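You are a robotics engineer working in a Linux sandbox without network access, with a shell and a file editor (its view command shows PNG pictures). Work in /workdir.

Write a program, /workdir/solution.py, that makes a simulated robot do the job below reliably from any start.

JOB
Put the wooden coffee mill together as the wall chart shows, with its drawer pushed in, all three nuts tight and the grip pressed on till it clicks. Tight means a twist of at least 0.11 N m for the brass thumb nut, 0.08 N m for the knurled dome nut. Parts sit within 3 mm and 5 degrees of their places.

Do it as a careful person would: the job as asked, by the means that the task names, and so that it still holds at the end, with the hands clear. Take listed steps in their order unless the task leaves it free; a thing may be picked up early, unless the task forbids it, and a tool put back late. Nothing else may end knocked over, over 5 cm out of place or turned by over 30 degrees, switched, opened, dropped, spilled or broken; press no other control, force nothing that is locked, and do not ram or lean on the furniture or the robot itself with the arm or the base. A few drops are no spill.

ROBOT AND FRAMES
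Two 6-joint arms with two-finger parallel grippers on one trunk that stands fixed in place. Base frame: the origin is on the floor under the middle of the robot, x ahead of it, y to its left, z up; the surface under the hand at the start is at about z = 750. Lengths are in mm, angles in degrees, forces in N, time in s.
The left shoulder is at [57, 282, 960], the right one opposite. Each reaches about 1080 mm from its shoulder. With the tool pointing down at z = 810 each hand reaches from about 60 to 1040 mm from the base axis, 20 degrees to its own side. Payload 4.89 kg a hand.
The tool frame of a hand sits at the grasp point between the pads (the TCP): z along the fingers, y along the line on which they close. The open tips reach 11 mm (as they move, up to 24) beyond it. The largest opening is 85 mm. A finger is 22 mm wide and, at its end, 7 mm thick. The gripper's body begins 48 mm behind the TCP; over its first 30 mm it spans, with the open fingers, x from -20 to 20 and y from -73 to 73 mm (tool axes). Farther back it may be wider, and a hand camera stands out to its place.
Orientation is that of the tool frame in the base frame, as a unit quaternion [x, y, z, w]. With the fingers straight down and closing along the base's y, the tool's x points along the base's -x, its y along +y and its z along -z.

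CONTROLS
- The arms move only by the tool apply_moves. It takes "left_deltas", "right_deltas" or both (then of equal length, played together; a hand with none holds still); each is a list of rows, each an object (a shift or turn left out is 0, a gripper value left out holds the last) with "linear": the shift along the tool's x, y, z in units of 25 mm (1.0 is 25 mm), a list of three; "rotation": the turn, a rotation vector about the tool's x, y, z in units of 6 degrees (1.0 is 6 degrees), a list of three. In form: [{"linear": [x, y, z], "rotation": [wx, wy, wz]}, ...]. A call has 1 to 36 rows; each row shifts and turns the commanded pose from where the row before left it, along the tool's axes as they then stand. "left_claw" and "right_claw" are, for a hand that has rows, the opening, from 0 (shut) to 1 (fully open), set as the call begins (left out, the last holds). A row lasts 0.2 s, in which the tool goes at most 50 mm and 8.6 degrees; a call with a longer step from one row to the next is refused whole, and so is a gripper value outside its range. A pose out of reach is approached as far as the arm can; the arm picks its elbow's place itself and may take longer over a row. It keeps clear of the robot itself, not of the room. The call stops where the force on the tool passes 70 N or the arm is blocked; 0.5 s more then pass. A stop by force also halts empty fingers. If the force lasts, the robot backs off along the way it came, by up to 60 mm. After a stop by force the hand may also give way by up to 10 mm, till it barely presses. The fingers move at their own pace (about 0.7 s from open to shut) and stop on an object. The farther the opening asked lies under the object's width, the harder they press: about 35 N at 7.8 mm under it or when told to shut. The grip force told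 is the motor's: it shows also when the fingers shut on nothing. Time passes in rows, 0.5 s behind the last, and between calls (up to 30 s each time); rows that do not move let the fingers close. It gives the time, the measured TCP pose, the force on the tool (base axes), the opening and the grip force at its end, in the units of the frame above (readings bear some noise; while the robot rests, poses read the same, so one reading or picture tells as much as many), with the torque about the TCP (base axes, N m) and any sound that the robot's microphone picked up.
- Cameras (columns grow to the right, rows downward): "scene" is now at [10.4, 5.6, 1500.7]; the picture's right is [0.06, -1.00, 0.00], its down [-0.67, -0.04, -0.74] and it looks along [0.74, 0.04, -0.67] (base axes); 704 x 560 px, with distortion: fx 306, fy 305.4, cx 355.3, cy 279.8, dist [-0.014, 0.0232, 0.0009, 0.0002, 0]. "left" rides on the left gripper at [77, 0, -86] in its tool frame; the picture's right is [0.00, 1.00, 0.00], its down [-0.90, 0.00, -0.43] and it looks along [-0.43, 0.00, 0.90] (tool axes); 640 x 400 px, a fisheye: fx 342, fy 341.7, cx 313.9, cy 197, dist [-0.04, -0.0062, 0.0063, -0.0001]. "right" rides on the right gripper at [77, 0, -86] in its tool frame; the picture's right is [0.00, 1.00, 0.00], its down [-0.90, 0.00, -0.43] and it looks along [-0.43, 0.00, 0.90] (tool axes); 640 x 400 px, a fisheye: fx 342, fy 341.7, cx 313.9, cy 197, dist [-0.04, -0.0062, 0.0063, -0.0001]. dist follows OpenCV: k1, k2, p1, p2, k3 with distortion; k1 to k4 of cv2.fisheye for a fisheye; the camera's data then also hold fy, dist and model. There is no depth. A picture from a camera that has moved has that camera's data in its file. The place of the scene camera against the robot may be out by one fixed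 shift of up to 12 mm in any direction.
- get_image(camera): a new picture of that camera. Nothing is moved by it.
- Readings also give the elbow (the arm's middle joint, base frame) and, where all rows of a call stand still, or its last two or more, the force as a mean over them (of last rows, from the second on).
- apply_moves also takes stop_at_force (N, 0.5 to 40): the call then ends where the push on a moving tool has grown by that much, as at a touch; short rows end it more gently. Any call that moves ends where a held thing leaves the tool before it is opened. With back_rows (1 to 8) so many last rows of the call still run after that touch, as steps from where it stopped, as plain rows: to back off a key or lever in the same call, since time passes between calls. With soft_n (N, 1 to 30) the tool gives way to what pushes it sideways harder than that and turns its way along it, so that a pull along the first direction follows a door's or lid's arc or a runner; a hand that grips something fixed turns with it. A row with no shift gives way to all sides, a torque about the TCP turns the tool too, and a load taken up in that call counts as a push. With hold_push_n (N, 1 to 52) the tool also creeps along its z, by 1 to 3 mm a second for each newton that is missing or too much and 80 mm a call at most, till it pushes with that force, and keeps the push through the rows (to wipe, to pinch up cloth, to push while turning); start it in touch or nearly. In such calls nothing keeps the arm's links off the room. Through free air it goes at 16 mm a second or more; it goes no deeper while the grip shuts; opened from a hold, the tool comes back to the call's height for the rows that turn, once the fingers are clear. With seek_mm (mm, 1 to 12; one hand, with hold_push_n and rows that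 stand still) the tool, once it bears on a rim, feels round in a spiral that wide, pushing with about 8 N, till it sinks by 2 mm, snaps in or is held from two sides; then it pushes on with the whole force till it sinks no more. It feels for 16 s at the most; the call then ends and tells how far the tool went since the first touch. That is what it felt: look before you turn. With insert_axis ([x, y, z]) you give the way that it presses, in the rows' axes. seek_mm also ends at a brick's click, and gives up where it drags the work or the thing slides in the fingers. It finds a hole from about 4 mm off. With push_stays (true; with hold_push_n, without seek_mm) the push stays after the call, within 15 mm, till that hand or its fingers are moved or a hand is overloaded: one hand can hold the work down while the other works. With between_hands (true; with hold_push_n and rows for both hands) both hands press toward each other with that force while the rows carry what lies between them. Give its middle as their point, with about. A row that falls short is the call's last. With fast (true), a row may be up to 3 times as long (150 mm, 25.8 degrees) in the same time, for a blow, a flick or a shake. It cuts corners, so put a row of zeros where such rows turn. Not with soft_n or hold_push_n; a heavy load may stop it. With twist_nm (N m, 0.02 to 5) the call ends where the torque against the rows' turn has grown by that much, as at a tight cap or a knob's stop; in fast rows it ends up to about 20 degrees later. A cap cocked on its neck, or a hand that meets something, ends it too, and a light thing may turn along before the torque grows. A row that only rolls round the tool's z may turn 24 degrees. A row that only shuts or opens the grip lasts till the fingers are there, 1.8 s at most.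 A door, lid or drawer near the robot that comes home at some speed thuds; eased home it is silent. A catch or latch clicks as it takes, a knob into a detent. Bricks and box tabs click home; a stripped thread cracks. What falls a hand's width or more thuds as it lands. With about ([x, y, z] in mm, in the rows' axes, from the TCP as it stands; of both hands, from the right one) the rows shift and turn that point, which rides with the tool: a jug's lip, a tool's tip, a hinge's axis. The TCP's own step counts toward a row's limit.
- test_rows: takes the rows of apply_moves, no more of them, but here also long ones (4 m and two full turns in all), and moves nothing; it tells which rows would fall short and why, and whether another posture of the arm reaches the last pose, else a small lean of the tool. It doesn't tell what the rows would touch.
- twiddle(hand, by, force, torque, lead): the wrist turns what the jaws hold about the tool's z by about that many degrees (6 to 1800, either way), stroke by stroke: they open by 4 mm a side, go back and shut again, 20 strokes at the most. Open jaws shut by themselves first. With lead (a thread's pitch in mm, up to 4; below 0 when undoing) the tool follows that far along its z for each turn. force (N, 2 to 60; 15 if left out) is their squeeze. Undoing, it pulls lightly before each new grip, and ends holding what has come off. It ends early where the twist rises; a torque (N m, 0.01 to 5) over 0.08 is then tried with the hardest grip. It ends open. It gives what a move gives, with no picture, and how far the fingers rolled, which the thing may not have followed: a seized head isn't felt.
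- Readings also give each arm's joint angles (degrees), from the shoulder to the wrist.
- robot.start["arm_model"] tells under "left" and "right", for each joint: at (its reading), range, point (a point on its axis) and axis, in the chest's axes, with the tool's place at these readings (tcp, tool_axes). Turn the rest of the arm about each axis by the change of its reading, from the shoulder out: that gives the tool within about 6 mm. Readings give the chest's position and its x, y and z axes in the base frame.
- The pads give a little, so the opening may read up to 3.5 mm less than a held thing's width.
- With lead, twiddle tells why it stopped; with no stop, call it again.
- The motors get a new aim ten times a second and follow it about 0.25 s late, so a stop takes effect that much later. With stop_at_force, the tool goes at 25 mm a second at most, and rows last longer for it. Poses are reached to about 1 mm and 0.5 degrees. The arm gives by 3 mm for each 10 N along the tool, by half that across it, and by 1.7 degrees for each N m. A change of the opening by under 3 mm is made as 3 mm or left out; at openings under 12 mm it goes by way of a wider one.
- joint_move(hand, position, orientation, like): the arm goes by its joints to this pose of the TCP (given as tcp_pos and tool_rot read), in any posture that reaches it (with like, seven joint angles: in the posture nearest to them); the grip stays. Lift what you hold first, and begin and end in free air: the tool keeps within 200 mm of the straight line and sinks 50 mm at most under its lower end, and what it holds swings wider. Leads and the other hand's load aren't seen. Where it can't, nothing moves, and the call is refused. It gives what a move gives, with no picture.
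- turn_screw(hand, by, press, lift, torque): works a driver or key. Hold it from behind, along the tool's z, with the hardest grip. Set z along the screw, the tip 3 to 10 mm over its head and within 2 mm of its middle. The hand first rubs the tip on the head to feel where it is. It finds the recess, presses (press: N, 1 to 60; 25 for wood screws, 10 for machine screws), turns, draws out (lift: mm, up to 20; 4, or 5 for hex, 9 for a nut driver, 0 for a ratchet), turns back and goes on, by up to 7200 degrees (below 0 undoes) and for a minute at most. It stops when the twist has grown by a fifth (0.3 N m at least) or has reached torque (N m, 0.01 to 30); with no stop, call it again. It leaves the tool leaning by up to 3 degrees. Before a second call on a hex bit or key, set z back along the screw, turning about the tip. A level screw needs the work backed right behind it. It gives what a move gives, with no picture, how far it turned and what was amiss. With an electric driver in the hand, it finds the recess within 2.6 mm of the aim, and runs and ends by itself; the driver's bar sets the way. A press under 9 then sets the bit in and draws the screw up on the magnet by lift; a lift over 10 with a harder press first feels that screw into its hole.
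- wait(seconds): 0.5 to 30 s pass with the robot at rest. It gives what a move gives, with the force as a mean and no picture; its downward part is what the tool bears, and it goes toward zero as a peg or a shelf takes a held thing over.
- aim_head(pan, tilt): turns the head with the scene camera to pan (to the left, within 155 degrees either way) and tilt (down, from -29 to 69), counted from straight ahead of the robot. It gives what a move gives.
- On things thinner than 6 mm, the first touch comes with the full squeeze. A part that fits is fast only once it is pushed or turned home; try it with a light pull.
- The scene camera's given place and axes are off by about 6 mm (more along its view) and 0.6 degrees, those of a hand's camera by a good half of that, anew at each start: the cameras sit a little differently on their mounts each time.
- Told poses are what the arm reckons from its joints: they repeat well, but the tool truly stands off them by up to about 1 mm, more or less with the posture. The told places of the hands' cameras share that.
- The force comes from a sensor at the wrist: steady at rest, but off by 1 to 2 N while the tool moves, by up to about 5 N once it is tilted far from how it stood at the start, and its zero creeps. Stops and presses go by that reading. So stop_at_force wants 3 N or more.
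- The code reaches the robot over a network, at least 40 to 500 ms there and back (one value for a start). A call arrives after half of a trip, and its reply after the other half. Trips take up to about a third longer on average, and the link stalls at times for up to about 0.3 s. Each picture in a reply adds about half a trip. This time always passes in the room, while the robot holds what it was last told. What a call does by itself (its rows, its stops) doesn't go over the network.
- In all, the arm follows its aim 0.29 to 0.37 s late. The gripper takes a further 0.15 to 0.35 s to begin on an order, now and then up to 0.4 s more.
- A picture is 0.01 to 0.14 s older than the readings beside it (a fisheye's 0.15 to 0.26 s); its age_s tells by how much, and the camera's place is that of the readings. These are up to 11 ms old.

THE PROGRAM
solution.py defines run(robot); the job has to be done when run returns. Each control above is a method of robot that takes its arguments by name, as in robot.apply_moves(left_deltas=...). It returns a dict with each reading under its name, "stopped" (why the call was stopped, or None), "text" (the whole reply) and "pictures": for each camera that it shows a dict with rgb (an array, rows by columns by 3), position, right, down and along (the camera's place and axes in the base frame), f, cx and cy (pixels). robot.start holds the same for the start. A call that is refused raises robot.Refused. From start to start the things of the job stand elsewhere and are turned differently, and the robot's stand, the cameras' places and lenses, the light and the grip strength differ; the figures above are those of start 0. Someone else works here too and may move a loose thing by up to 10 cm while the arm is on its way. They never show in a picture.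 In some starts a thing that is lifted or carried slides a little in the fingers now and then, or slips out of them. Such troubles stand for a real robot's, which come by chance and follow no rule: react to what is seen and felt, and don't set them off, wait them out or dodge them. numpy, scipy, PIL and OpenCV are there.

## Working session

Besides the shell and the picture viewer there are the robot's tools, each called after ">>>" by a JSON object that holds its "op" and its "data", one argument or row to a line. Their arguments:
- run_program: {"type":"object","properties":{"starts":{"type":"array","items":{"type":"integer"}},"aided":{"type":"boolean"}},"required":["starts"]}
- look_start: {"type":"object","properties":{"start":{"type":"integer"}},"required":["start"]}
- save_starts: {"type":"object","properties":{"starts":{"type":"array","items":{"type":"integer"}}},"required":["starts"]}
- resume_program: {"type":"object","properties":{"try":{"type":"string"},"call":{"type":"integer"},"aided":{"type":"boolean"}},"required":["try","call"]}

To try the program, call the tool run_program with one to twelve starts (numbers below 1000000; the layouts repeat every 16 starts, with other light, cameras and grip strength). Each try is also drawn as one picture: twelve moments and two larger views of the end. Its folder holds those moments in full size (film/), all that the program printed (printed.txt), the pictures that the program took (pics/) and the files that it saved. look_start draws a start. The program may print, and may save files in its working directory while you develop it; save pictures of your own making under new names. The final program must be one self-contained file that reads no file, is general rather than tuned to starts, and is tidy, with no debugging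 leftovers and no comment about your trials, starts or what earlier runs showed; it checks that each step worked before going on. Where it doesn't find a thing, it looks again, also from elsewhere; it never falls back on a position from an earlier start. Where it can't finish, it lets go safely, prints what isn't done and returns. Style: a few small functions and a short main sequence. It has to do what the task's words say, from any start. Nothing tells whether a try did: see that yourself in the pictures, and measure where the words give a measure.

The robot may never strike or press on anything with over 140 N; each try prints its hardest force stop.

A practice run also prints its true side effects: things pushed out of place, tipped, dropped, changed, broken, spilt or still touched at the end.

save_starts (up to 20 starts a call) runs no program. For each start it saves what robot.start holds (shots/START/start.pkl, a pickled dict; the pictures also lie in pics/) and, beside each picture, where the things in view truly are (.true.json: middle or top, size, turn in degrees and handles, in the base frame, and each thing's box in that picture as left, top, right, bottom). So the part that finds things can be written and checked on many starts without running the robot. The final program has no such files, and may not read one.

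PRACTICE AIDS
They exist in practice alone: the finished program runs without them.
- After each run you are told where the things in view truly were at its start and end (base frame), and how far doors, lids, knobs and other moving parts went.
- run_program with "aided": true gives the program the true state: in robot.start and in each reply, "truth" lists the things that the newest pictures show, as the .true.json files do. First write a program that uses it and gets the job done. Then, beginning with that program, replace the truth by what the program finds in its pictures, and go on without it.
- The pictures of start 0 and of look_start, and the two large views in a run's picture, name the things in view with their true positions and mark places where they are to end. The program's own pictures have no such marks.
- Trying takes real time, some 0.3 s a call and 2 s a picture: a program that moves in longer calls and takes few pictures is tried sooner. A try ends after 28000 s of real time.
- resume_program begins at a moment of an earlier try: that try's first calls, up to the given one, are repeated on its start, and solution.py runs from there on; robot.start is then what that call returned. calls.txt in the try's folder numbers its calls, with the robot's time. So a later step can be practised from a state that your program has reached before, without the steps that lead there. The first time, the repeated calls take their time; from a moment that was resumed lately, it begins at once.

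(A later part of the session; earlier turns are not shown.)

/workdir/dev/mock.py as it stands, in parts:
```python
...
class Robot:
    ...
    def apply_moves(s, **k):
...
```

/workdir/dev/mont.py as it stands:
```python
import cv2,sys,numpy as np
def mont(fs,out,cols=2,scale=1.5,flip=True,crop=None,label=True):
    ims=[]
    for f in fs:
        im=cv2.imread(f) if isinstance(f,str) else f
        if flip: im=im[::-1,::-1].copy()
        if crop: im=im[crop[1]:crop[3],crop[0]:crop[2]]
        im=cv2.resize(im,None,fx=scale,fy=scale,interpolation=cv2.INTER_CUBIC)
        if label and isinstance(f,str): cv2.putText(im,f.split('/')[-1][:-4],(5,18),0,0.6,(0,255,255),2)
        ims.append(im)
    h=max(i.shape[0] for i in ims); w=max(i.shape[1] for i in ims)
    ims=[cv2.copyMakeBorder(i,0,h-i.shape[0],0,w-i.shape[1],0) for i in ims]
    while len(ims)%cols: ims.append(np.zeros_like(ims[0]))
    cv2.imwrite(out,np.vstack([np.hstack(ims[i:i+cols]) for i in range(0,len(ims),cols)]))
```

>>> {"op": "run_program", "data": {
  "starts": [108,109,110,111,112,113,114,115,116,123]
}}

```text
start 108: the program ran to its end; ended at 1461 s after 531 calls; force stops 0; side effects: none; picture: runs/027_start108/film.png
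truly, at the start (base frame, mm): coffee mill body middle [845.0, 75.0, 820.0], turned -92.0 degrees; grounds drawer middle [869.0, 281.0, 773.0], turned -90.0 degrees; black bridge middle [844.0, 187.0, 765.0], turned 0.0 degrees; mill spindle middle [877.0, -165.0, 813.0], turned -90.0 degrees; grinding ring middle [949.0, -161.0, 764.0], turned -90.0 degrees; copper hopper middle [937.0, -63.0, 773.0], turned -90.0 degrees; white spacer middle [767.0, -185.0, 760.0], turned 63.0 degrees; setting wheel middle [820.0, -74.0, 758.0], turned 81.0 degrees; mill crank middle [864.0, -73.0, 765.0], turned -90.0 degrees; brass thumb nut middle [774.0, 309.0, 761.0], turned -90.0 degrees; brass thumb nut middle [774.0, 257.0, 761.0], turned -90.0 degrees; knurled dome nut middle [815.0, -159.0, 764.0], turned -90.0 degrees; wooden crank grip middle [710.0, -2.0, 763.0], turned -140.0 degrees; mug middle [820.0, 395.0, 797.0], turned 110.0 degrees; left mill tray middle [844.0, 247.0, 756.0], turned -90.0 degrees; bar spoon middle [775.0, -360.0, 754.0], turned 88.0 degrees
truly, at the end (base frame, mm): coffee mill body middle [735.0, 68.0, 820.0], turned -89.0 degrees; grounds drawer middle [713.0, 68.0, 781.0], turned -89.0 degrees; black bridge middle [735.0, 69.0, 878.0], turned 91.0 degrees; mill spindle middle [735.0, 68.0, 864.0], turned -178.0 degrees; grinding ring middle [735.0, 68.0, 834.0], turned -58.0 degrees; copper hopper middle [735.0, 68.0, 855.0], turned -59.0 degrees; white spacer middle [735.0, 69.0, 890.0], turned -51.0 degrees; setting wheel middle [736.0, 68.0, 900.0], turned 7.0 degrees; mill crank middle [737.0, 34.0, 915.0], turned -88.0 degrees; brass thumb nut middle [736.0, 19.0, 889.0], turned -100.0 degrees; brass thumb nut middle [734.0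, 117.0, 889.0], turned -136.0 degrees; knurled dome nut middle [735.0, 68.0, 924.0], turned 166.0 degrees; wooden crank grip middle [738.0, -1.0, 927.0], turned 34.0 degrees; mug middle [820.0, 395.0, 797.0], turned 110.0 degrees; left mill tray middle [844.0, 247.0, 756.0], turned -90.0 degrees; bar spoon middle [775.0, -360.0, 754.0], turned 88.0 degrees
Mishap: the drawer caught on the mill
Mishap: the grip does not go on
The coffee mill is put together.

start 109: the program ran to its end; ended at 1468 s after 538 calls; force stops 0; side effects: none; picture: runs/027_start109/film.png
truly, at the start (base frame, mm): coffee mill body middle [790.0, 70.0, 820.0], turned -90.0 degrees; grounds drawer middle [819.0, 281.0, 773.0], turned -90.0 degrees; black bridge middle [794.0, 187.0, 765.0], turned 0.0 degrees; mill spindle middle [827.0, -165.0, 813.0], turned -90.0 degrees; grinding ring middle [899.0, -161.0, 764.0], turned -90.0 degrees; copper hopper middle [887.0, -63.0, 773.0], turned -90.0 degrees; white spacer middle [715.0, -39.0, 760.0], turned -113.0 degrees; setting wheel middle [765.0, -45.0, 758.0], turned -90.0 degrees; mill crank middle [814.0, -73.0, 765.0], turned -90.0 degrees; brass thumb nut middle [724.0, 309.0, 761.0], turned -90.0 degrees; brass thumb nut middle [724.0, 257.0, 761.0], turned -90.0 degrees; knurled dome nut middle [765.0, -159.0, 764.0], turned -90.0 degrees; wooden crank grip middle [732.0, -112.0, 767.0], turned -29.0 degrees; mug middle [770.0, 395.0, 797.0], turned 110.0 degrees
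truly, at the end (base frame, mm): coffee mill body middle [685.0, 70.0, 820.0], turned -91.0 degrees; grounds drawer middle [663.0, 69.0, 781.0], turned -91.0 degrees; black bridge middle [685.0, 70.0, 878.0], turned -91.0 degrees; mill spindle middle [685.0, 70.0, 863.0], turned -165.0 degrees; grinding ring middle [685.0, 70.0, 834.0], turned 62.0 degrees; copper hopper middle [685.0, 71.0, 855.0], turned -50.0 degrees; white spacer middle [685.0, 70.0, 890.0], turned 150.0 degrees; setting wheel middle [685.0, 70.0, 900.0], turned 175.0 degrees; mill crank middle [684.0, 36.0, 915.0], turned -91.0 degrees; brass thumb nut middle [685.0, 119.0, 889.0], turned -66.0 degrees; brass thumb nut middle [684.0, 21.0, 889.0], turned -180.0 degrees; knurled dome nut middle [685.0, 69.0, 924.0], turned 169.0 degrees; wooden crank grip middle [684.0, 1.0, 927.0], turned -135.0 degrees; mug middle [770.0, 395.0, 797.0], turned 110.0 degrees
Mishap: the grinding ring slipped out of the fingers
Mishap: the grip does not go on
The coffee mill is put together.

start 110: the program ran to its end; ended at 1451 s after 478 calls; force stops 0; side effects: none; picture: runs/027_start110/film.png
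truly, at the start (base frame, mm): coffee mill body middle [790.0, -37.0, 820.0], turned -91.0 degrees; grounds drawer middle [819.0, 181.0, 773.0], turned -90.0 degrees; black bridge middle [794.0, 87.0, 765.0], turned 0.0 degrees; mill spindle middle [827.0, -265.0, 813.0], turned -90.0 degrees; grinding ring middle [899.0, -261.0, 764.0], turned -90.0 degrees; copper hopper middle [887.0, -163.0, 773.0], turned -90.0 degrees; white spacer middle [722.0, -168.0, 760.0], turned -101.0 degrees; setting wheel middle [765.0, -145.0, 758.0], turned -90.0 degrees; mill crank middle [814.0, -173.0, 765.0], turned -90.0 degrees; brass thumb nut middle [724.0, 209.0, 761.0], turned -90.0 degrees; brass thumb nut middle [724.0, 157.0, 761.0], turned -90.0 degrees; knurled dome nut middle [744.0, -275.0, 764.0], turned -120.0 degrees; wooden crank grip middle [735.0, -213.0, 767.0], turned -17.0 degrees; mug middle [770.0, 295.0, 797.0], turned 110.0 degrees; tall glass middle [790.0, 400.0, 825.0], turned -90.0 degrees; paper straw middle [773.0, 481.0, 858.0], turned -84.0 degrees
truly, at the end (base frame, mm): coffee mill body middle [688.0, -33.0, 820.0], turned -91.0 degrees; grounds drawer middle [667.0, -33.0, 781.0], turned -91.0 degrees; black bridge middle [688.0, -33.0, 878.0], turned -91.0 degrees; mill spindle middle [688.0, -33.0, 863.0], turned 168.0 degrees; grinding ring middle [688.0, -34.0, 834.0], turned -61.0 degrees; copper hopper middle [687.0, -34.0, 855.0], turned -61.0 degrees; white spacer middle [688.0, -33.0, 890.0], turned -113.0 degrees; setting wheel middle [688.0, -33.0, 900.0], turned 171.0 degrees; mill crank middle [687.0, -67.0, 915.0], turned -90.0 degrees; brass thumb nut middle [687.0, -82.0, 889.0], turned -112.0 degrees; brass thumb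 nut middle [689.0, 16.0, 889.0], turned -129.0 degrees; knurled dome nut middle [687.0, -33.0, 924.0], turned 97.0 degrees; wooden crank grip middle [688.0, -102.0, 927.0], turned -133.0 degrees; mug middle [770.0, 295.0, 797.0], turned 110.0 degrees; tall glass middle [790.0, 400.0, 825.0], turned -90.0 degrees; paper straw middle [773.0, 481.0, 858.0], turned -84.0 degrees
Mishap: the drawer does not go home
Mishap: the drawer does not go home
The coffee mill is put together.

start 111: the program ran to its end; ended at 513 s after 222 calls; force stops 0; side effects: cm thumb a is still touched; picture: runs/027_start111/film.png
truly, at the start (base frame, mm): coffee mill body middle [842.0, -72.0, 820.0], turned -91.0 degrees; grounds drawer middle [869.0, 131.0, 773.0], turned -90.0 degrees; black bridge middle [844.0, 37.0, 765.0], turned 0.0 degrees; mill spindle middle [877.0, -315.0, 813.0], turned -90.0 degrees; grinding ring middle [949.0, -311.0, 764.0], turned -90.0 degrees; copper hopper middle [937.0, -213.0, 773.0], turned -90.0 degrees; white spacer middle [774.0, -222.0, 760.0], turned -42.0 degrees; setting wheel middle [815.0, -195.0, 758.0], turned -90.0 degrees; mill crank middle [864.0, -222.0, 765.0], turned -90.0 degrees; brass thumb nut middle [774.0, 159.0, 761.0], turned -90.0 degrees; brass thumb nut middle [774.0, 107.0, 761.0], turned -90.0 degrees; knurled dome nut middle [825.0, -288.0, 764.0], turned 79.0 degrees; wooden crank grip middle [779.0, -328.0, 767.0], turned 41.0 degrees; bar spoon middle [775.0, -510.0, 754.0], turned 88.0 degrees; blue ice cream ball middle [863.0, -420.0, 779.0], turned -10.0 degrees; green ice cream ball middle [881.0, -388.0, 779.0], turned -50.0 degrees
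truly, at the end (base frame, mm): coffee mill body middle [725.0, -80.0, 820.0], turned -90.0 degrees; grounds drawer middle [703.0, -80.0, 781.0], turned -90.0 degrees; black bridge middle [724.0, -80.0, 878.0], turned 90.0 degrees; mill spindle middle [725.0, -80.0, 863.0], turned -90.0 degrees; grinding ring middle [724.0, -80.0, 834.0], turned -60.0 degrees; copper hopper middle [725.0, -79.0, 855.0], turned -79.0 degrees; white spacer middle [774.0, -222.0, 760.0], turned -42.0 degrees; setting wheel middle [815.0, -195.0, 758.0], turned -90.0 degrees; mill crank middle [864.0, -222.0, 765.0], turned -90.0 degrees; brass thumb nut middle [718.0, -102.0, 960.0], turned -57.0 degrees; brass thumb nut middle [725.0, -31.0, 889.0], turned 21.0 degrees; knurled dome nut middle [825.0, -288.0, 764.0], turned 79.0 degrees; wooden crank grip middle [779.0, -328.0, 767.0], turned 41.0 degrees; right mill tray middle [869.0, -257.0, 759.0], turned -90.0 degrees; left mill tray middle [844.0, 97.0, 756.0], turned -90.0 degrees; bar spoon middle [775.0, -510.0, 754.0], turned 88.0 degrees
Mishap: the right thumb nut slipped out of the fingers
Mishap: the left hand did not get to its place
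Mishap: the left hand did not get to its place
Mishap: the left hand did not get to its place
Mishap: the left hand did not get to its place
Mishap: the left hand did not get to its place
Not done: giving up on the right thumb nut

start 112: the program ran to its end; ended at 1248 s after 443 calls; force stops 0; side effects: none; picture: runs/027_start112/film.png
truly, at the start (base frame, mm): coffee mill body middle [790.0, 120.0, 820.0], turned -90.0 degrees; grounds drawer middle [819.0, 331.0, 773.0], turned -90.0 degrees; black bridge middle [794.0, 237.0, 765.0], turned 0.0 degrees; mill spindle middle [827.0, -115.0, 813.0], turned -90.0 degrees; grinding ring middle [899.0, -111.0, 764.0], turned -90.0 degrees; copper hopper middle [887.0, -13.0, 773.0], turned -90.0 degrees; white spacer middle [723.0, -59.0, 760.0], turned -153.0 degrees; setting wheel middle [746.0, 11.0, 758.0], turned 59.0 degrees; mill crank middle [814.0, -23.0, 765.0], turned -90.0 degrees; brass thumb nut middle [724.0, 359.0, 761.0], turned -90.0 degrees; brass thumb nut middle [724.0, 307.0, 761.0], turned -90.0 degrees; knurled dome nut middle [765.0, -109.0, 764.0], turned -90.0 degrees; wooden crank grip middle [720.0, -118.0, 767.0], turned -62.0 degrees; mug middle [770.0, 445.0, 797.0], turned 110.0 degrees; left mill tray middle [794.0, 297.0, 756.0], turned -90.0 degrees; bar spoon middle [725.0, -310.0, 754.0], turned 88.0 degrees
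truly, at the end (base frame, mm): coffee mill body middle [685.0, 119.0, 820.0], turned -91.0 degrees; grounds drawer middle [664.0, 119.0, 781.0], turned -91.0 degrees; black bridge middle [685.0, 119.0, 878.0], turned -90.0 degrees; mill spindle middle [685.0, 119.0, 863.0], turned -158.0 degrees; grinding ring middle [686.0, 119.0, 834.0], turned -55.0 degrees; copper hopper middle [686.0, 120.0, 855.0], turned -75.0 degrees; white spacer middle [685.0, 119.0, 890.0], turned -179.0 degrees; setting wheel middle [685.0, 119.0, 900.0], turned -41.0 degrees; mill crank middle [684.0, 85.0, 915.0], turned -91.0 degrees; brass thumb nut middle [684.0, 70.0, 889.0], turned -115.0 degrees; brass thumb nut middle [686.0, 168.0, 889.0], turned -111.0 degrees; knurled dome nut middle [685.0, 119.0, 924.0], turned -178.0 degrees; wooden crank grip middle [684.0, 49.0, 927.0], turned 137.0 degrees; mug middle [770.0, 445.0, 797.0], turned 110.0 degrees; left mill tray middle [794.0, 297.0, 756.0], turned -90.0 degrees; bar spoon middle [725.0, -310.0, 754.0], turned 88.0 degrees
The coffee mill is put together.

start 113: the program ran to its end; ended at 1329 s after 451 calls; force stops 0; side effects: none; picture: runs/027_start113/film.png
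truly, at the start (base frame, mm): coffee mill body middle [840.0, -30.0, 820.0], turned -90.0 degrees; grounds drawer middle [869.0, 181.0, 773.0], turned -90.0 degrees; black bridge middle [844.0, 87.0, 765.0], turned 0.0 degrees; mill spindle middle [877.0, -265.0, 813.0], turned -90.0 degrees; grinding ring middle [949.0, -261.0, 764.0], turned -90.0 degrees; copper hopper middle [937.0, -163.0, 773.0], turned -90.0 degrees; white spacer middle [768.0, -266.0, 760.0], turned -77.0 degrees; setting wheel middle [815.0, -145.0, 758.0], turned -90.0 degrees; mill crank middle [864.0, -173.0, 765.0], turned -90.0 degrees; brass thumb nut middle [771.0, 137.0, 761.0], turned -21.0 degrees; brass thumb nut middle [742.0, 62.0, 757.0], turned -92.0 degrees; knurled dome nut middle [823.0, -280.0, 764.0], turned -77.0 degrees; wooden crank grip middle [717.0, -108.0, 763.0], turned -104.0 degrees; bar spoon middle [775.0, -460.0, 754.0], turned 88.0 degrees; blue ice cream ball middle [863.0, -370.0, 779.0], turned -10.0 degrees; green ice cream ball middle [881.0, -339.0, 779.0], turned -50.0 degrees
truly, at the end (base frame, mm): coffee mill body middle [734.0, -30.0, 820.0], turned -92.0 degrees; grounds drawer middle [712.0, -30.0, 781.0], turned -92.0 degrees; black bridge middle [734.0, -29.0, 878.0], turned -92.0 degrees; mill spindle middle [734.0, -30.0, 863.0], turned -174.0 degrees; grinding ring middle [734.0, -30.0, 834.0], turned -61.0 degrees; copper hopper middle [734.0, -30.0, 855.0], turned -76.0 degrees; white spacer middle [734.0, -30.0, 890.0], turned -92.0 degrees; setting wheel middle [734.0, -30.0, 900.0], turned 166.0 degrees; mill crank middle [733.0, -64.0, 915.0], turned -92.0 degrees; brass thumb nut middle [735.0, 19.0, 889.0], turned -70.0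 degrees; brass thumb nut middle [732.0, -79.0, 889.0], turned 166.0 degrees; knurled dome nut middle [734.0, -30.0, 924.0], turned 157.0 degrees; wooden crank grip middle [732.0, -99.0, 927.0], turned 103.0 degrees; bar spoon middle [775.0, -460.0, 754.0], turned 88.0 degrees; blue ice cream ball middle [863.0, -370.0, 779.0], turned -10.0 degrees; green ice cream ball middle [881.0, -339.0, 779.0], turned -50.0 degrees
Mishap: the drawer slipped out of the fingers
The coffee mill is put together.

start 114: the program ran to its end; ended at 918 s after 309 calls; force stops 0; side effects: none; picture: runs/027_start114/film.png
truly, at the start (base frame, mm): coffee mill body middle [790.0, 70.0, 820.0], turned -90.0 degrees; grounds drawer middle [819.0, 281.0, 773.0], turned -90.0 degrees; black bridge middle [794.0, 187.0, 765.0], turned 0.0 degrees; mill spindle middle [827.0, -165.0, 813.0], turned -90.0 degrees; grinding ring middle [899.0, -161.0, 764.0], turned -90.0 degrees; copper hopper middle [887.0, -63.0, 773.0], turned -90.0 degrees; white spacer middle [766.0, -170.0, 760.0], turned -60.0 degrees; setting wheel middle [764.0, -83.0, 758.0], turned -96.0 degrees; mill crank middle [814.0, -73.0, 765.0], turned -90.0 degrees; brass thumb nut middle [724.0, 309.0, 761.0], turned -90.0 degrees; brass thumb nut middle [724.0, 257.0, 761.0], turned -90.0 degrees; knurled dome nut middle [718.0, -52.0, 764.0], turned -149.0 degrees; wooden crank grip middle [725.0, -173.0, 767.0], turned 77.0 degrees; bar spoon middle [725.0, -360.0, 754.0], turned 88.0 degrees; blue ice cream ball middle [813.0, -270.0, 779.0], turned -10.0 degrees; green ice cream ball middle [831.0, -239.0, 779.0], turned -50.0 degrees
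truly, at the end (base frame, mm): coffee mill body middle [689.0, 72.0, 820.0], turned -90.0 degrees; grounds drawer middle [667.0, 72.0, 781.0], turned -90.0 degrees; black bridge middle [689.0, 71.0, 878.0], turned -90.0 degrees; mill spindle middle [689.0, 71.0, 863.0], turned -90.0 degrees; grinding ring middle [689.0, 72.0, 834.0], turned -59.0 degrees; copper hopper middle [689.0, 72.0, 855.0], turned -15.0 degrees; white spacer middle [766.0, -170.0, 760.0], turned -60.0 degrees; setting wheel middle [764.0, -83.0, 758.0], turned -96.0 degrees; mill crank middle [814.0, -73.0, 765.0], turned -90.0 degrees; brass thumb nut middle [689.0, 23.0, 889.0], turned -112.0 degrees; brass thumb nut middle [688.0, 121.0, 889.0], turned -122.0 degrees; knurled dome nut middle [718.0, -53.0, 764.0], turned -148.0 degrees; wooden crank grip middle [725.0, -173.0, 767.0], turned 77.0 degrees; bar spoon middle [725.0, -360.0, 754.0], turned 88.0 degrees; blue ice cream ball middle [813.0, -270.0, 779.0], turned -10.0 degrees; green ice cream ball middle [831.0, -239.0, 779.0], turned -50.0 degrees
Mishap: the fingers did not get the spacer
Mishap: the fingers did not get the spacer
Mishap: the fingers met something beside the spacer
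Mishap: there is no way to take the spacer
Mishap: there is no way to take the spacer
Mishap: there is no way to take the spacer
Not done: giving up on the spacer

start 115: the program ran to its end; ended at 341 s after 176 calls; force stops 0; side effects: none; picture: runs/027_start115/film.png
truly, at the start (base frame, mm): coffee mill body middle [790.0, 70.0, 820.0], turned -90.0 degrees; grounds drawer middle [819.0, 281.0, 773.0], turned -90.0 degrees; black bridge middle [794.0, 187.0, 765.0], turned 0.0 degrees; mill spindle middle [827.0, -165.0, 813.0], turned -90.0 degrees; grinding ring middle [899.0, -161.0, 764.0], turned -90.0 degrees; copper hopper middle [887.0, -63.0, 773.0], turned -90.0 degrees; white spacer middle [771.0, -99.0, 760.0], turned -90.0 degrees; setting wheel middle [765.0, -45.0, 758.0], turned -90.0 degrees; mill crank middle [814.0, -73.0, 765.0], turned -90.0 degrees; brass thumb nut middle [724.0, 309.0, 761.0], turned -90.0 degrees; brass thumb nut middle [731.0, 233.0, 761.0], turned 140.0 degrees; knurled dome nut middle [765.0, -159.0, 764.0], turned -90.0 degrees; wooden crank grip middle [674.0, 38.0, 763.0], turned 68.0 degrees; mug middle [770.0, 395.0, 797.0], turned 110.0 degrees; tall glass middle [790.0, 500.0, 825.0], turned -90.0 degrees; left mill tray middle [794.0, 247.0, 756.0], turned -90.0 degrees
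truly, at the end (base frame, mm): coffee mill body middle [688.0, 70.0, 820.0], turned -90.0 degrees; grounds drawer middle [666.0, 70.0, 781.0], turned -90.0 degrees; black bridge middle [802.0, 187.0, 763.0], turned -122.0 degrees; mill spindle middle [688.0, 70.0, 863.0], turned -90.0 degrees; grinding ring middle [688.0, 70.0, 834.0], turned -60.0 degrees; copper hopper middle [688.0, 70.0, 855.0], turned -75.0 degrees; white spacer middle [771.0, -99.0, 760.0], turned -90.0 degrees; setting wheel middle [765.0, -45.0, 758.0], turned -90.0 degrees; mill crank middle [814.0, -73.0, 765.0], turned -90.0 degrees; brass thumb nut middle [724.0, 309.0, 761.0], turned -90.0 degrees; brass thumb nut middle [731.0, 233.0, 761.0], turned 140.0 degrees; knurled dome nut middle [765.0, -159.0, 764.0], turned -90.0 degrees; wooden crank grip middle [603.0, -167.0, 763.0], turned 40.0 degrees; mug middle [770.0, 395.0, 797.0], turned 110.0 degrees; tall glass middle [790.0, 500.0, 825.0], turned -90.0 degrees; left mill tray middle [794.0, 247.0, 756.0], turned -90.0 degrees
Mishap: the bridge slipped out of the fingers
Mishap: the fingers met something beside the bridge
Mishap: there is no way to take the bridge
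Mishap: there is no way to take the bridge
Mishap: there is no way to take the bridge
Mishap: there is no way to take the bridge
Not done: giving up on the bridge

start 116: the program ran to its end; ended at 1193 s after 432 calls; force stops 0; side effects: none; picture: runs/027_start116/film.png
truly, at the start (base frame, mm): coffee mill body middle [790.0, -30.0, 820.0], turned -90.0 degrees; grounds drawer middle [819.0, 181.0, 773.0], turned -90.0 degrees; black bridge middle [794.0, 87.0, 765.0], turned 0.0 degrees; mill spindle middle [827.0, -265.0, 813.0], turned -90.0 degrees; grinding ring middle [899.0, -261.0, 764.0], turned -90.0 degrees; copper hopper middle [887.0, -163.0, 773.0], turned -90.0 degrees; white spacer middle [767.0, -229.0, 760.0], turned -138.0 degrees; setting wheel middle [765.0, -145.0, 758.0], turned -90.0 degrees; mill crank middle [814.0, -172.0, 765.0], turned -90.0 degrees; brass thumb nut middle [724.0, 209.0, 761.0], turned -90.0 degrees; brass thumb nut middle [724.0, 157.0, 761.0], turned -90.0 degrees; knurled dome nut middle [770.0, -268.0, 764.0], turned -147.0 degrees; wooden crank grip middle [726.0, -227.0, 770.0], turned -90.0 degrees; bar spoon middle [725.0, -460.0, 754.0], turned 88.0 degrees; blue ice cream ball middle [813.0, -370.0, 779.0], turned -10.0 degrees; green ice cream ball middle [831.0, -338.0, 779.0], turned -50.0 degrees
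truly, at the end (base frame, mm): coffee mill body middle [684.0, -33.0, 820.0], turned -91.0 degrees; grounds drawer middle [662.0, -33.0, 781.0], turned -91.0 degrees; black bridge middle [684.0, -32.0, 878.0], turned -92.0 degrees; mill spindle middle [684.0, -33.0, 863.0], turned -160.0 degrees; grinding ring middle [684.0, -33.0, 834.0], turned -62.0 degrees; copper hopper middle [683.0, -32.0, 855.0], turned -61.0 degrees; white spacer middle [684.0, -33.0, 890.0], turned 176.0 degrees; setting wheel middle [684.0, -33.0, 900.0], turned 164.0 degrees; mill crank middle [684.0, -67.0, 915.0], turned -90.0 degrees; brass thumb nut middle [683.0, -82.0, 889.0], turned -115.0 degrees; brass thumb nut middle [685.0, 16.0, 889.0], turned -114.0 degrees; knurled dome nut middle [684.0, -33.0, 924.0], turned 87.0 degrees; wooden crank grip middle [684.0, -102.0, 927.0], turned -90.0 degrees; bar spoon middle [725.0, -460.0, 754.0], turned 88.0 degrees; blue ice cream ball middle [813.0, -370.0, 779.0], turned -10.0 degrees; green ice cream ball middle [831.0, -338.0, 779.0], turned -50.0 degrees
Mishap: the setting wheel slipped out of the fingers
The coffee mill is put together.

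start 123: the program ran to its end; ended at 1256 s after 463 calls; force stops 0; side effects: none; picture: runs/027_start123/film.png
truly, at the start (base frame, mm): coffee mill body middle [690.0, 20.0, 820.0], turned -90.0 degrees; grounds drawer middle [716.0, 227.0, 773.0], turned -92.0 degrees; black bridge middle [689.0, 134.0, 765.0], turned -2.0 degrees; mill spindle middle [727.0, -215.0, 813.0], turned -90.0 degrees; grinding ring middle [799.0, -211.0, 764.0], turned -90.0 degrees; copper hopper middle [787.0, -113.0, 773.0], turned -90.0 degrees; white spacer middle [630.0, -221.0, 760.0], turned -60.0 degrees; setting wheel middle [655.0, -91.0, 758.0], turned 100.0 degrees; mill crank middle [714.0, -122.0, 765.0], turned -90.0 degrees; brass thumb nut middle [623.0, 258.0, 761.0], turned -92.0 degrees; brass thumb nut middle [621.0, 206.0, 761.0], turned -92.0 degrees; knurled dome nut middle [652.0, -155.0, 764.0], turned -135.0 degrees; wooden crank grip middle [547.0, -85.0, 763.0], turned -107.0 degrees; bar spoon middle [625.0, -410.0, 754.0], turned 88.0 degrees; blue ice cream ball middle [713.0, -320.0, 779.0], turned -10.0 degrees; green ice cream ball middle [731.0, -288.0, 779.0], turned -50.0 degrees
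truly, at the end (base frame, mm): coffee mill body middle [580.0, 15.0, 820.0], turned -92.0 degrees; grounds drawer middle [558.0, 17.0, 781.0], turned -92.0 degrees; black bridge middle [580.0, 16.0, 878.0], turned -91.0 degrees; mill spindle middle [580.0, 16.0, 863.0], turned -168.0 degrees; grinding ring middle [580.0, 16.0, 834.0], turned -62.0 degrees; copper hopper middle [579.0, 16.0, 855.0], turned -78.0 degrees; white spacer middle [580.0, 15.0, 890.0], turned -178.0 degrees; setting wheel middle [580.0, 16.0, 900.0], turned -9.0 degrees; mill crank middle [579.0, -18.0, 915.0], turned -91.0 degrees; brass thumb nut middle [578.0, -34.0, 889.0], turned -112.0 degrees; brass thumb nut middle [581.0, 64.0, 889.0], turned -115.0 degrees; knurled dome nut middle [580.0, 16.0, 924.0], turned 146.0 degrees; wooden crank grip middle [578.0, -54.0, 927.0], turned 87.0 degrees; bar spoon middle [625.0, -410.0, 754.0], turned 88.0 degrees; blue ice cream ball middle [713.0, -320.0, 779.0], turned -10.0 degrees; green ice cream ball middle [731.0, -288.0, 779.0], turned -50.0 degrees
The coffee mill is put together.
```

```bash
cd /workdir/runs; ls 027_start111 027_start111/pics | head -90 | tr '\n' ' '; echo; sed -n 195,230p 027_start111/calls.txt | cut -c1-260
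```

```text
027_start111: calls.txt film film.png pics printed.txt solution.py  027_start111/pics: 000_left.json 000_left.png 000_right.json 000_right.png 000_scene.json 000_scene.png 001_left.json 001_left.png 002_right.json 002_right.png 008_right.json 008_right.png 013_left.json 013_left.png 018_left.json 018_left.png 025_right.json 025_right.png 030_right.json 030_right.png 035_right.json 035_right.png 046_right.json 046_right.png 054_left.json 054_left.png 059_left.json 059_left.png 068_left.json 068_left.png 083_left.json 083_left.png 093_left.json 093_left.png 098_right.json 098_right.png 105_right.json 105_right.png 107_right.json 107_right.png 110_right.json 110_right.png 112_right.json 112_right.png 118_right.json 118_right.png 121_right.json 121_right.png 128_right.json 128_right.png 130_right.json 130_right.png 133_right.json 133_right.png 149_right.json 149_right.png 153_right.json 153_right.png 160_right.json 160_right.png 162_right.json 162_right.png 164_right.json 164_right.png 170_right.json 170_right.png 175_left.json 175_left.png 182_left.json 182_left.png 184_left.json 184_left.png 186_left.json 186_left.png 192_left.json 192_left.png 195_left.json 195_left.png 202_left.json 202_left.png 204_left.json 
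195 470.2 s apply_moves
196 471.8 s apply_moves
197 474.7 s apply_moves
198 476.2 s apply_moves
199 476.3 s get_image
200 478.2 s apply_moves
201 479.9 s apply_moves
202 481.3 s apply_moves
203 483.0 s apply_moves
204 484.9 s apply_moves
205 486.2 s apply_moves
206 487.3 s apply_moves
207 489.8 s apply_moves
208 489.9 s get_image
209 491.3 s apply_moves
210 493.0 s apply_moves
211 494.5 s apply_moves
212 494.6 s get_image
213 496.2 s apply_moves
214 498.3 s apply_moves
215 499.6 s apply_moves
216 501.3 s apply_moves
217 508.3 s apply_moves
218 509.2 s apply_moves
219 510.2 s apply_moves
220 511.2 s apply_moves
221 512.1 s apply_moves
222 513.1 s apply_moves
```

View /workdir/runs/027_start111/film.png

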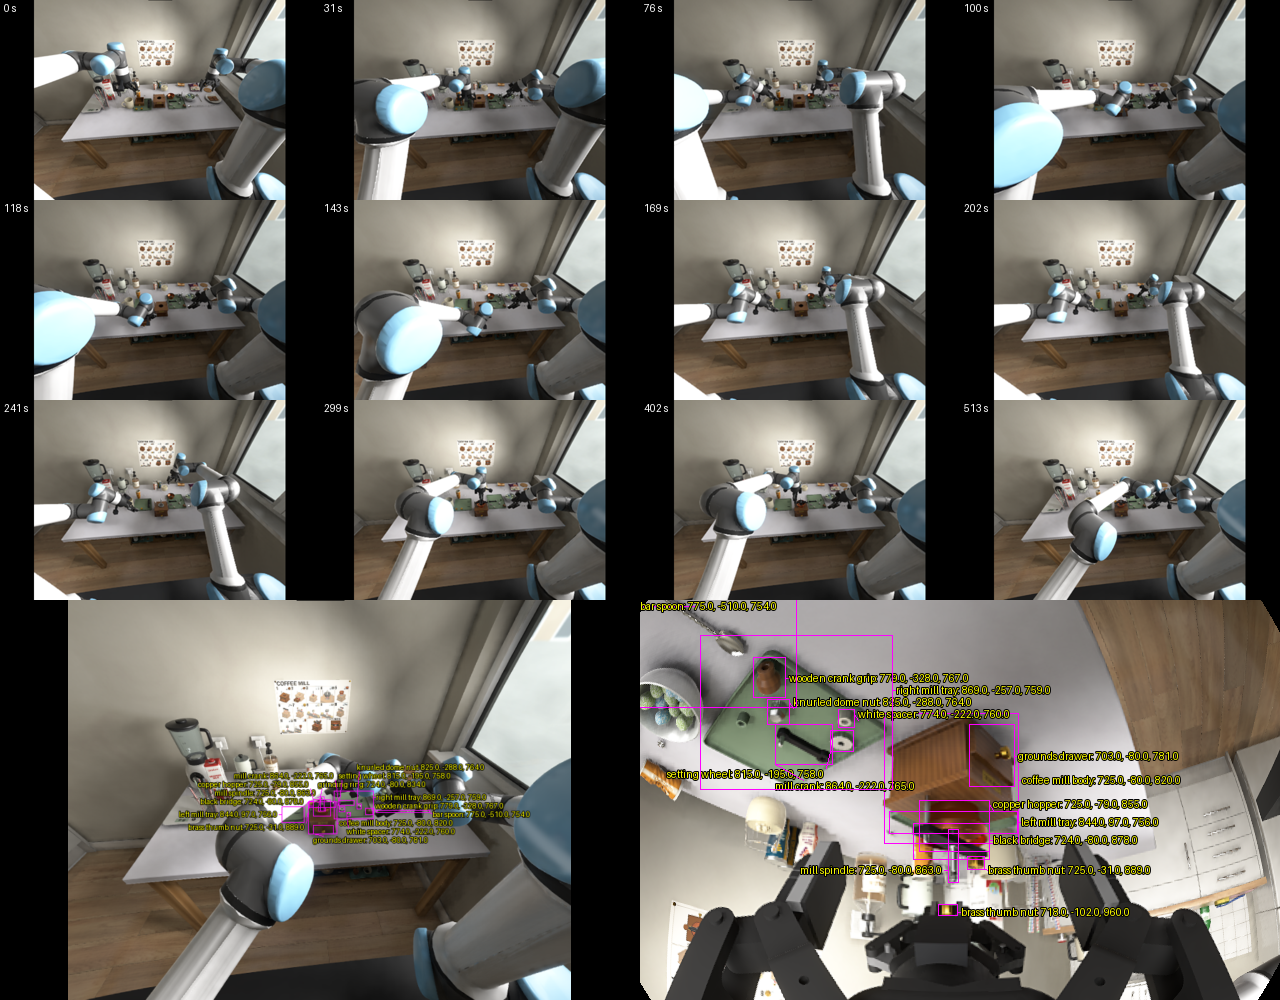

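```bash
cd /workdir/runs; ls 027_start111/pics/*.png | tail -8; python3 - <<'E'
import sys,glob,json; sys.path.insert(0,'/workdir/dev')
from mont import mont
fs=sorted(glob.glob('/workdir/runs/027_start111/pics/*.png'))[-4:]
for f in fs:
    j=json.load(open(f[:-3]+'json')); print(f[-14:], j['position'], j['along'], j['right'])
mont(fs,'/tmp/a.png',cols=2,scale=1.2,flip=True)
E
ls 027_start111/film
```

```text
027_start111/pics/202_left.png
027_start111/pics/204_left.png
027_start111/pics/206_left.png
027_start111/pics/214_left.png
027_start111/pics/219_left.png
027_start111/pics/232_left.png
027_start111/pics/241_left.png
027_start111/pics/246_left.png
s/219_left.png [647.7, -31.1, 1027.8] [0.432, -0.0041, -0.9018] [0.0042, 1.0, -0.0026]
s/232_left.png [755.0, 232.7, 905.7] [0.1036, -0.4186, -0.9023] [0.9672, 0.2539, -0.0068]
s/241_left.png [620.9, 64.7, 1045.3] [0.4315, -0.009, -0.9021] [0.0059, 1.0, -0.0071]
s/246_left.png [705.2, 93.0, 864.7] [0.7568, 0.2548, -0.6019] [-0.322, 0.9467, -0.0041]
00_0s.png
01_31s.png
02_76s.png
03_100s.png
04_118s.png
05_143s.png
06_169s.png
07_202s.png
08_241s.png
09_299s.png
10_402s.png
11_513s.png
```

View /tmp/a.png

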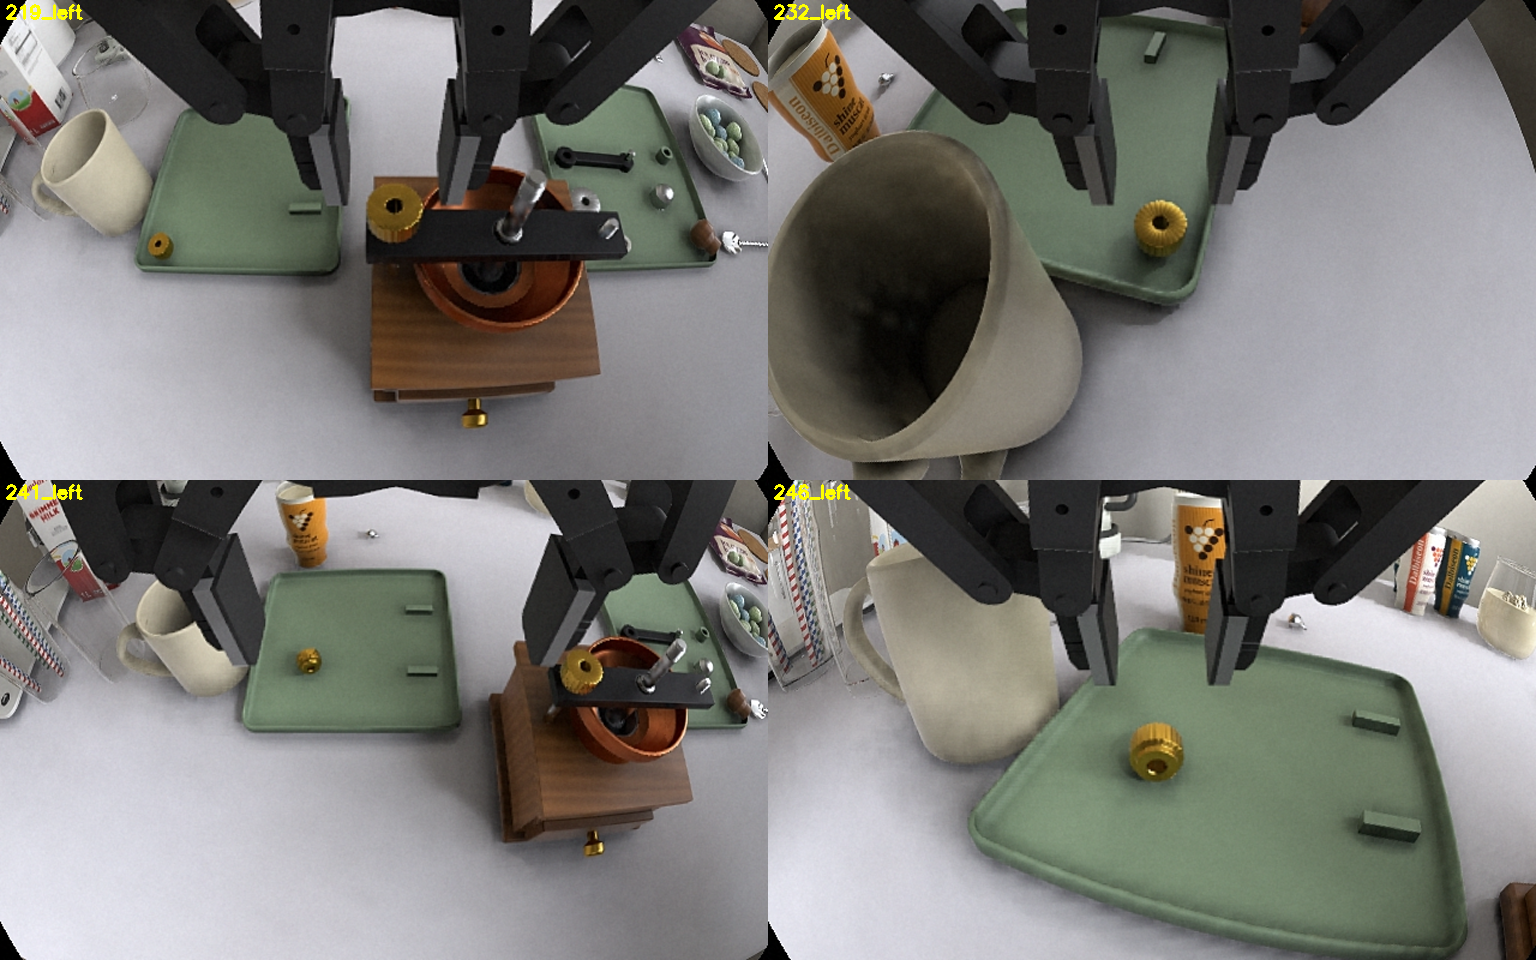

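```bash
cd /workdir; cat > solution.py <<'E'
import numpy as np
def run(robot):
    print(robot.start['text'])
    for lin in ([0,0,-.5],[.5,0,0],[-.5,0,0],[0,.5,0],[0,-.5,0]):
        r = robot.apply_moves(left_deltas=[{'linear': lin}])
        print(lin, r['stopped'], r['left_tcp_pos'], [l for l in r['text'].splitlines() if 'row' in l or 'stop' in l])
E
```

```text
(no output)
```

>>> {"op": "resume_program", "data": {
  "try": "027_start111",
  "call": 217
}}

```text
start 111: the program ran to its end; ended at 513 s after 5 calls; force stops 0; side effects: cm thumb a is still touched; picture: runs/028_start111/film.png
truly, at the start (base frame, mm): coffee mill body middle [842.0, -72.0, 820.0], turned -91.0 degrees; grounds drawer middle [869.0, 131.0, 773.0], turned -90.0 degrees; black bridge middle [844.0, 37.0, 765.0], turned 0.0 degrees; mill spindle middle [877.0, -315.0, 813.0], turned -90.0 degrees; grinding ring middle [949.0, -311.0, 764.0], turned -90.0 degrees; copper hopper middle [937.0, -213.0, 773.0], turned -90.0 degrees; white spacer middle [774.0, -222.0, 760.0], turned -42.0 degrees; setting wheel middle [815.0, -195.0, 758.0], turned -90.0 degrees; mill crank middle [864.0, -222.0, 765.0], turned -90.0 degrees; brass thumb nut middle [774.0, 159.0, 761.0], turned -90.0 degrees; brass thumb nut middle [774.0, 107.0, 761.0], turned -90.0 degrees; knurled dome nut middle [825.0, -288.0, 764.0], turned 79.0 degrees; wooden crank grip middle [779.0, -328.0, 767.0], turned 41.0 degrees; bar spoon middle [775.0, -510.0, 754.0], turned 88.0 degrees; blue ice cream ball middle [863.0, -420.0, 779.0], turned -10.0 degrees; green ice cream ball middle [881.0, -388.0, 779.0], turned -50.0 degrees
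truly, at the end (base frame, mm): coffee mill body middle [725.0, -80.0, 820.0], turned -90.0 degrees; grounds drawer middle [703.0, -80.0, 781.0], turned -90.0 degrees; black bridge middle [724.0, -80.0, 878.0], turned 90.0 degrees; mill spindle middle [725.0, -80.0, 863.0], turned -90.0 degrees; grinding ring middle [724.0, -80.0, 834.0], turned -60.0 degrees; copper hopper middle [725.0, -79.0, 855.0], turned -79.0 degrees; white spacer middle [774.0, -222.0, 760.0], turned -42.0 degrees; setting wheel middle [815.0, -195.0, 758.0], turned -90.0 degrees; mill crank middle [864.0, -222.0, 765.0], turned -90.0 degrees; brass thumb nut middle [717.0, -104.0, 962.0], turned -57.0 degrees; brass thumb nut middle [725.0, -31.0, 889.0], turned 21.0 degrees; knurled dome nut middle [825.0, -288.0, 764.0], turned 79.0 degrees; wooden crank grip middle [779.0, -328.0, 767.0], turned 41.0 degrees; right mill tray middle [869.0, -257.0, 759.0], turned -90.0 degrees; left mill tray middle [844.0, 97.0, 756.0], turned -90.0 degrees; bar spoon middle [775.0, -510.0, 754.0], turned 88.0 degrees
t: 508.3
left_tcp_pos: [707.9, -116.6, 971.8]
left_tool_rot: [0.79, 0.412, 0.401, -0.214]
left_force: [-1.2, 0.7, -0.9]
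left_ft_torque: [-0.07, -0.19, -0.1]
left_finger_gap: 19.1
left_gripper_force: 34.7
left_joint angles: [43.7, 63.8, 0.0, 27.9, 79.1, 143.0, -74.9]
left_elbow: [331.0, 151.0, 1147.1]
left hand out of reach, approached as far as the arm can: row 31 (row 31: the arm would meet the other arm; short by 16.0 mm and 6.0 degrees)
right_tcp_pos: [577.3, -293.2, 979.8]
right_tool_rot: [-0.435, 0.839, 0.155, 0.289]
right_force: [-0.8, 0.2, -0.6]
right_ft_torque: [-0.03, -0.18, -0.09]
right_finger_gap: 85.1
right_gripper_force: 0.0
right_joint angles: [-17.6, 0.2, 0.0, 127.0, 140.2, 53.7, -68.1]
right_elbow: [63.9, -414.0, 1384.9]
left joints allow a turn about the tool's z of: [100.0, -250.0]
chest position: [-0.1, -0.1, 960.0]
chest axes: [[1.0, 0.0, 0.0], [0.0, 1.0, 0.0], [0.0, 0.0, 1.0]]
head pan, tilt: [-5.4, 40.2]
[0, 0, -0.5] None [706.6, -118.2, 973.9] ['left hand out of reach, approached as far as the arm can: row 1 (row 1: the arm would meet the other arm; short by 9.0 mm and 0.0 degrees)']
[0.5, 0, 0] None [710.7, -111.5, 983.8] []
[-0.5, 0, 0] None [707.1, -118.3, 973.7] []
[0, 0.5, 0] None [717.1, -124.6, 973.7] []
[0, -0.5, 0] None [707.0, -118.6, 973.5] []
```

```bash
cd /workdir/runs; python3 - <<'E'
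import sys,glob,json; sys.path.insert(0,'/workdir/dev')
from mont import mont
fs=sorted(glob.glob('/workdir/runs/027_start114/pics/*.png'))
print([f[-13:-4] for f in fs[:12]], [f[-13:-4] for f in fs[-14:]])
for f in fs[-12:]:
    j=json.load(open(f[:-3]+'json')); print(f[-14:], j['position'], j['along'])
right=[f for f in fs if 'right' in f]
mont([right[4]]+fs[-11:-6],'/tmp/a.png',cols=2,scale=1.3,flip=True)
fs=sorted(glob.glob('/workdir/runs/027_start115/pics/*.png'))
for f in fs[-10:]:
    j=json.load(open(f[:-3]+'json')); print(f[-14:], j['position'], j['along'])
mont(fs[-9:-3],'/tmp/b.png',cols=2,scale=1.3,flip=True)
E
```

```text
['/000_left', '000_right', '000_scene', '/001_left', '002_right', '007_right', '/013_left', '/018_left', '025_right', '029_right', '/038_left', '/050_left'] ['259_right', '272_right', '/288_left', '304_right', '311_right', '314_right', '319_right', '323_right', '330_right', '333_right', '337_right', '344_right', '346_right', '348_right']
s/288_left.png [613.5, 121.2, 1029.0] [0.4316, -0.0009, -0.9021]
/304_right.png [649.7, -52.0, 904.9] [0.4321, 0.003, -0.9019]
/311_right.png [585.9, -52.2, 1045.1] [0.4328, 0.0038, -0.9015]
/314_right.png [749.6, -66.7, 927.8] [-0.3735, 0.1998, -0.9058]
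/319_right.png [734.0, -133.1, 902.1] [-0.1624, 0.4797, -0.8622]
/323_right.png [654.7, -103.0, 903.1] [0.3444, 0.3642, -0.8653]
/330_right.png [590.7, -47.8, 1045.6] [0.4328, 0.0023, -0.9015]
/333_right.png [652.8, -34.0, 908.5] [0.4109, -0.1121, -0.9048]
/337_right.png [722.6, -131.6, 909.5] [-0.094, 0.4372, -0.8944]
/344_right.png [580.4, -46.2, 1045.0] [0.4338, 0.0046, -0.9009]
/346_right.png [584.3, -46.9, 1045.0] [0.4333, 0.0048, -0.9012]
/348_right.png [589.5, -54.9, 1044.8] [0.4336, 0.0047, -0.9011]
/164_right.png [618.4, -1.4, 1040.1] [0.4533, 0.458, -0.7647]
/166_right.png [617.1, -1.0, 960.2] [0.4533, 0.4579, -0.7647]
/172_right.png [617.5, -0.6, 1079.0] [0.4581, 0.4543, -0.764]
s/178_left.png [718.4, 187.7, 907.4] [0.4358, -0.0002, -0.9]
s/187_left.png [591.8, 116.7, 1076.0] [0.4289, 0.0002, -0.9034]
s/191_left.png [767.8, 122.0, 899.9] [0.2181, 0.3732, -0.9018]
s/197_left.png [665.7, 189.4, 1044.9] [0.4342, -0.0001, -0.9008]
s/199_left.png [668.4, 186.4, 1044.7] [0.4334, 0.0003, -0.9012]
s/201_left.png [668.4, 186.4, 1044.8] [0.4336, 0.0002, -0.9011]
s/204_left.png [668.4, 186.4, 1044.8] [0.4336, 0.0002, -0.9011]
```

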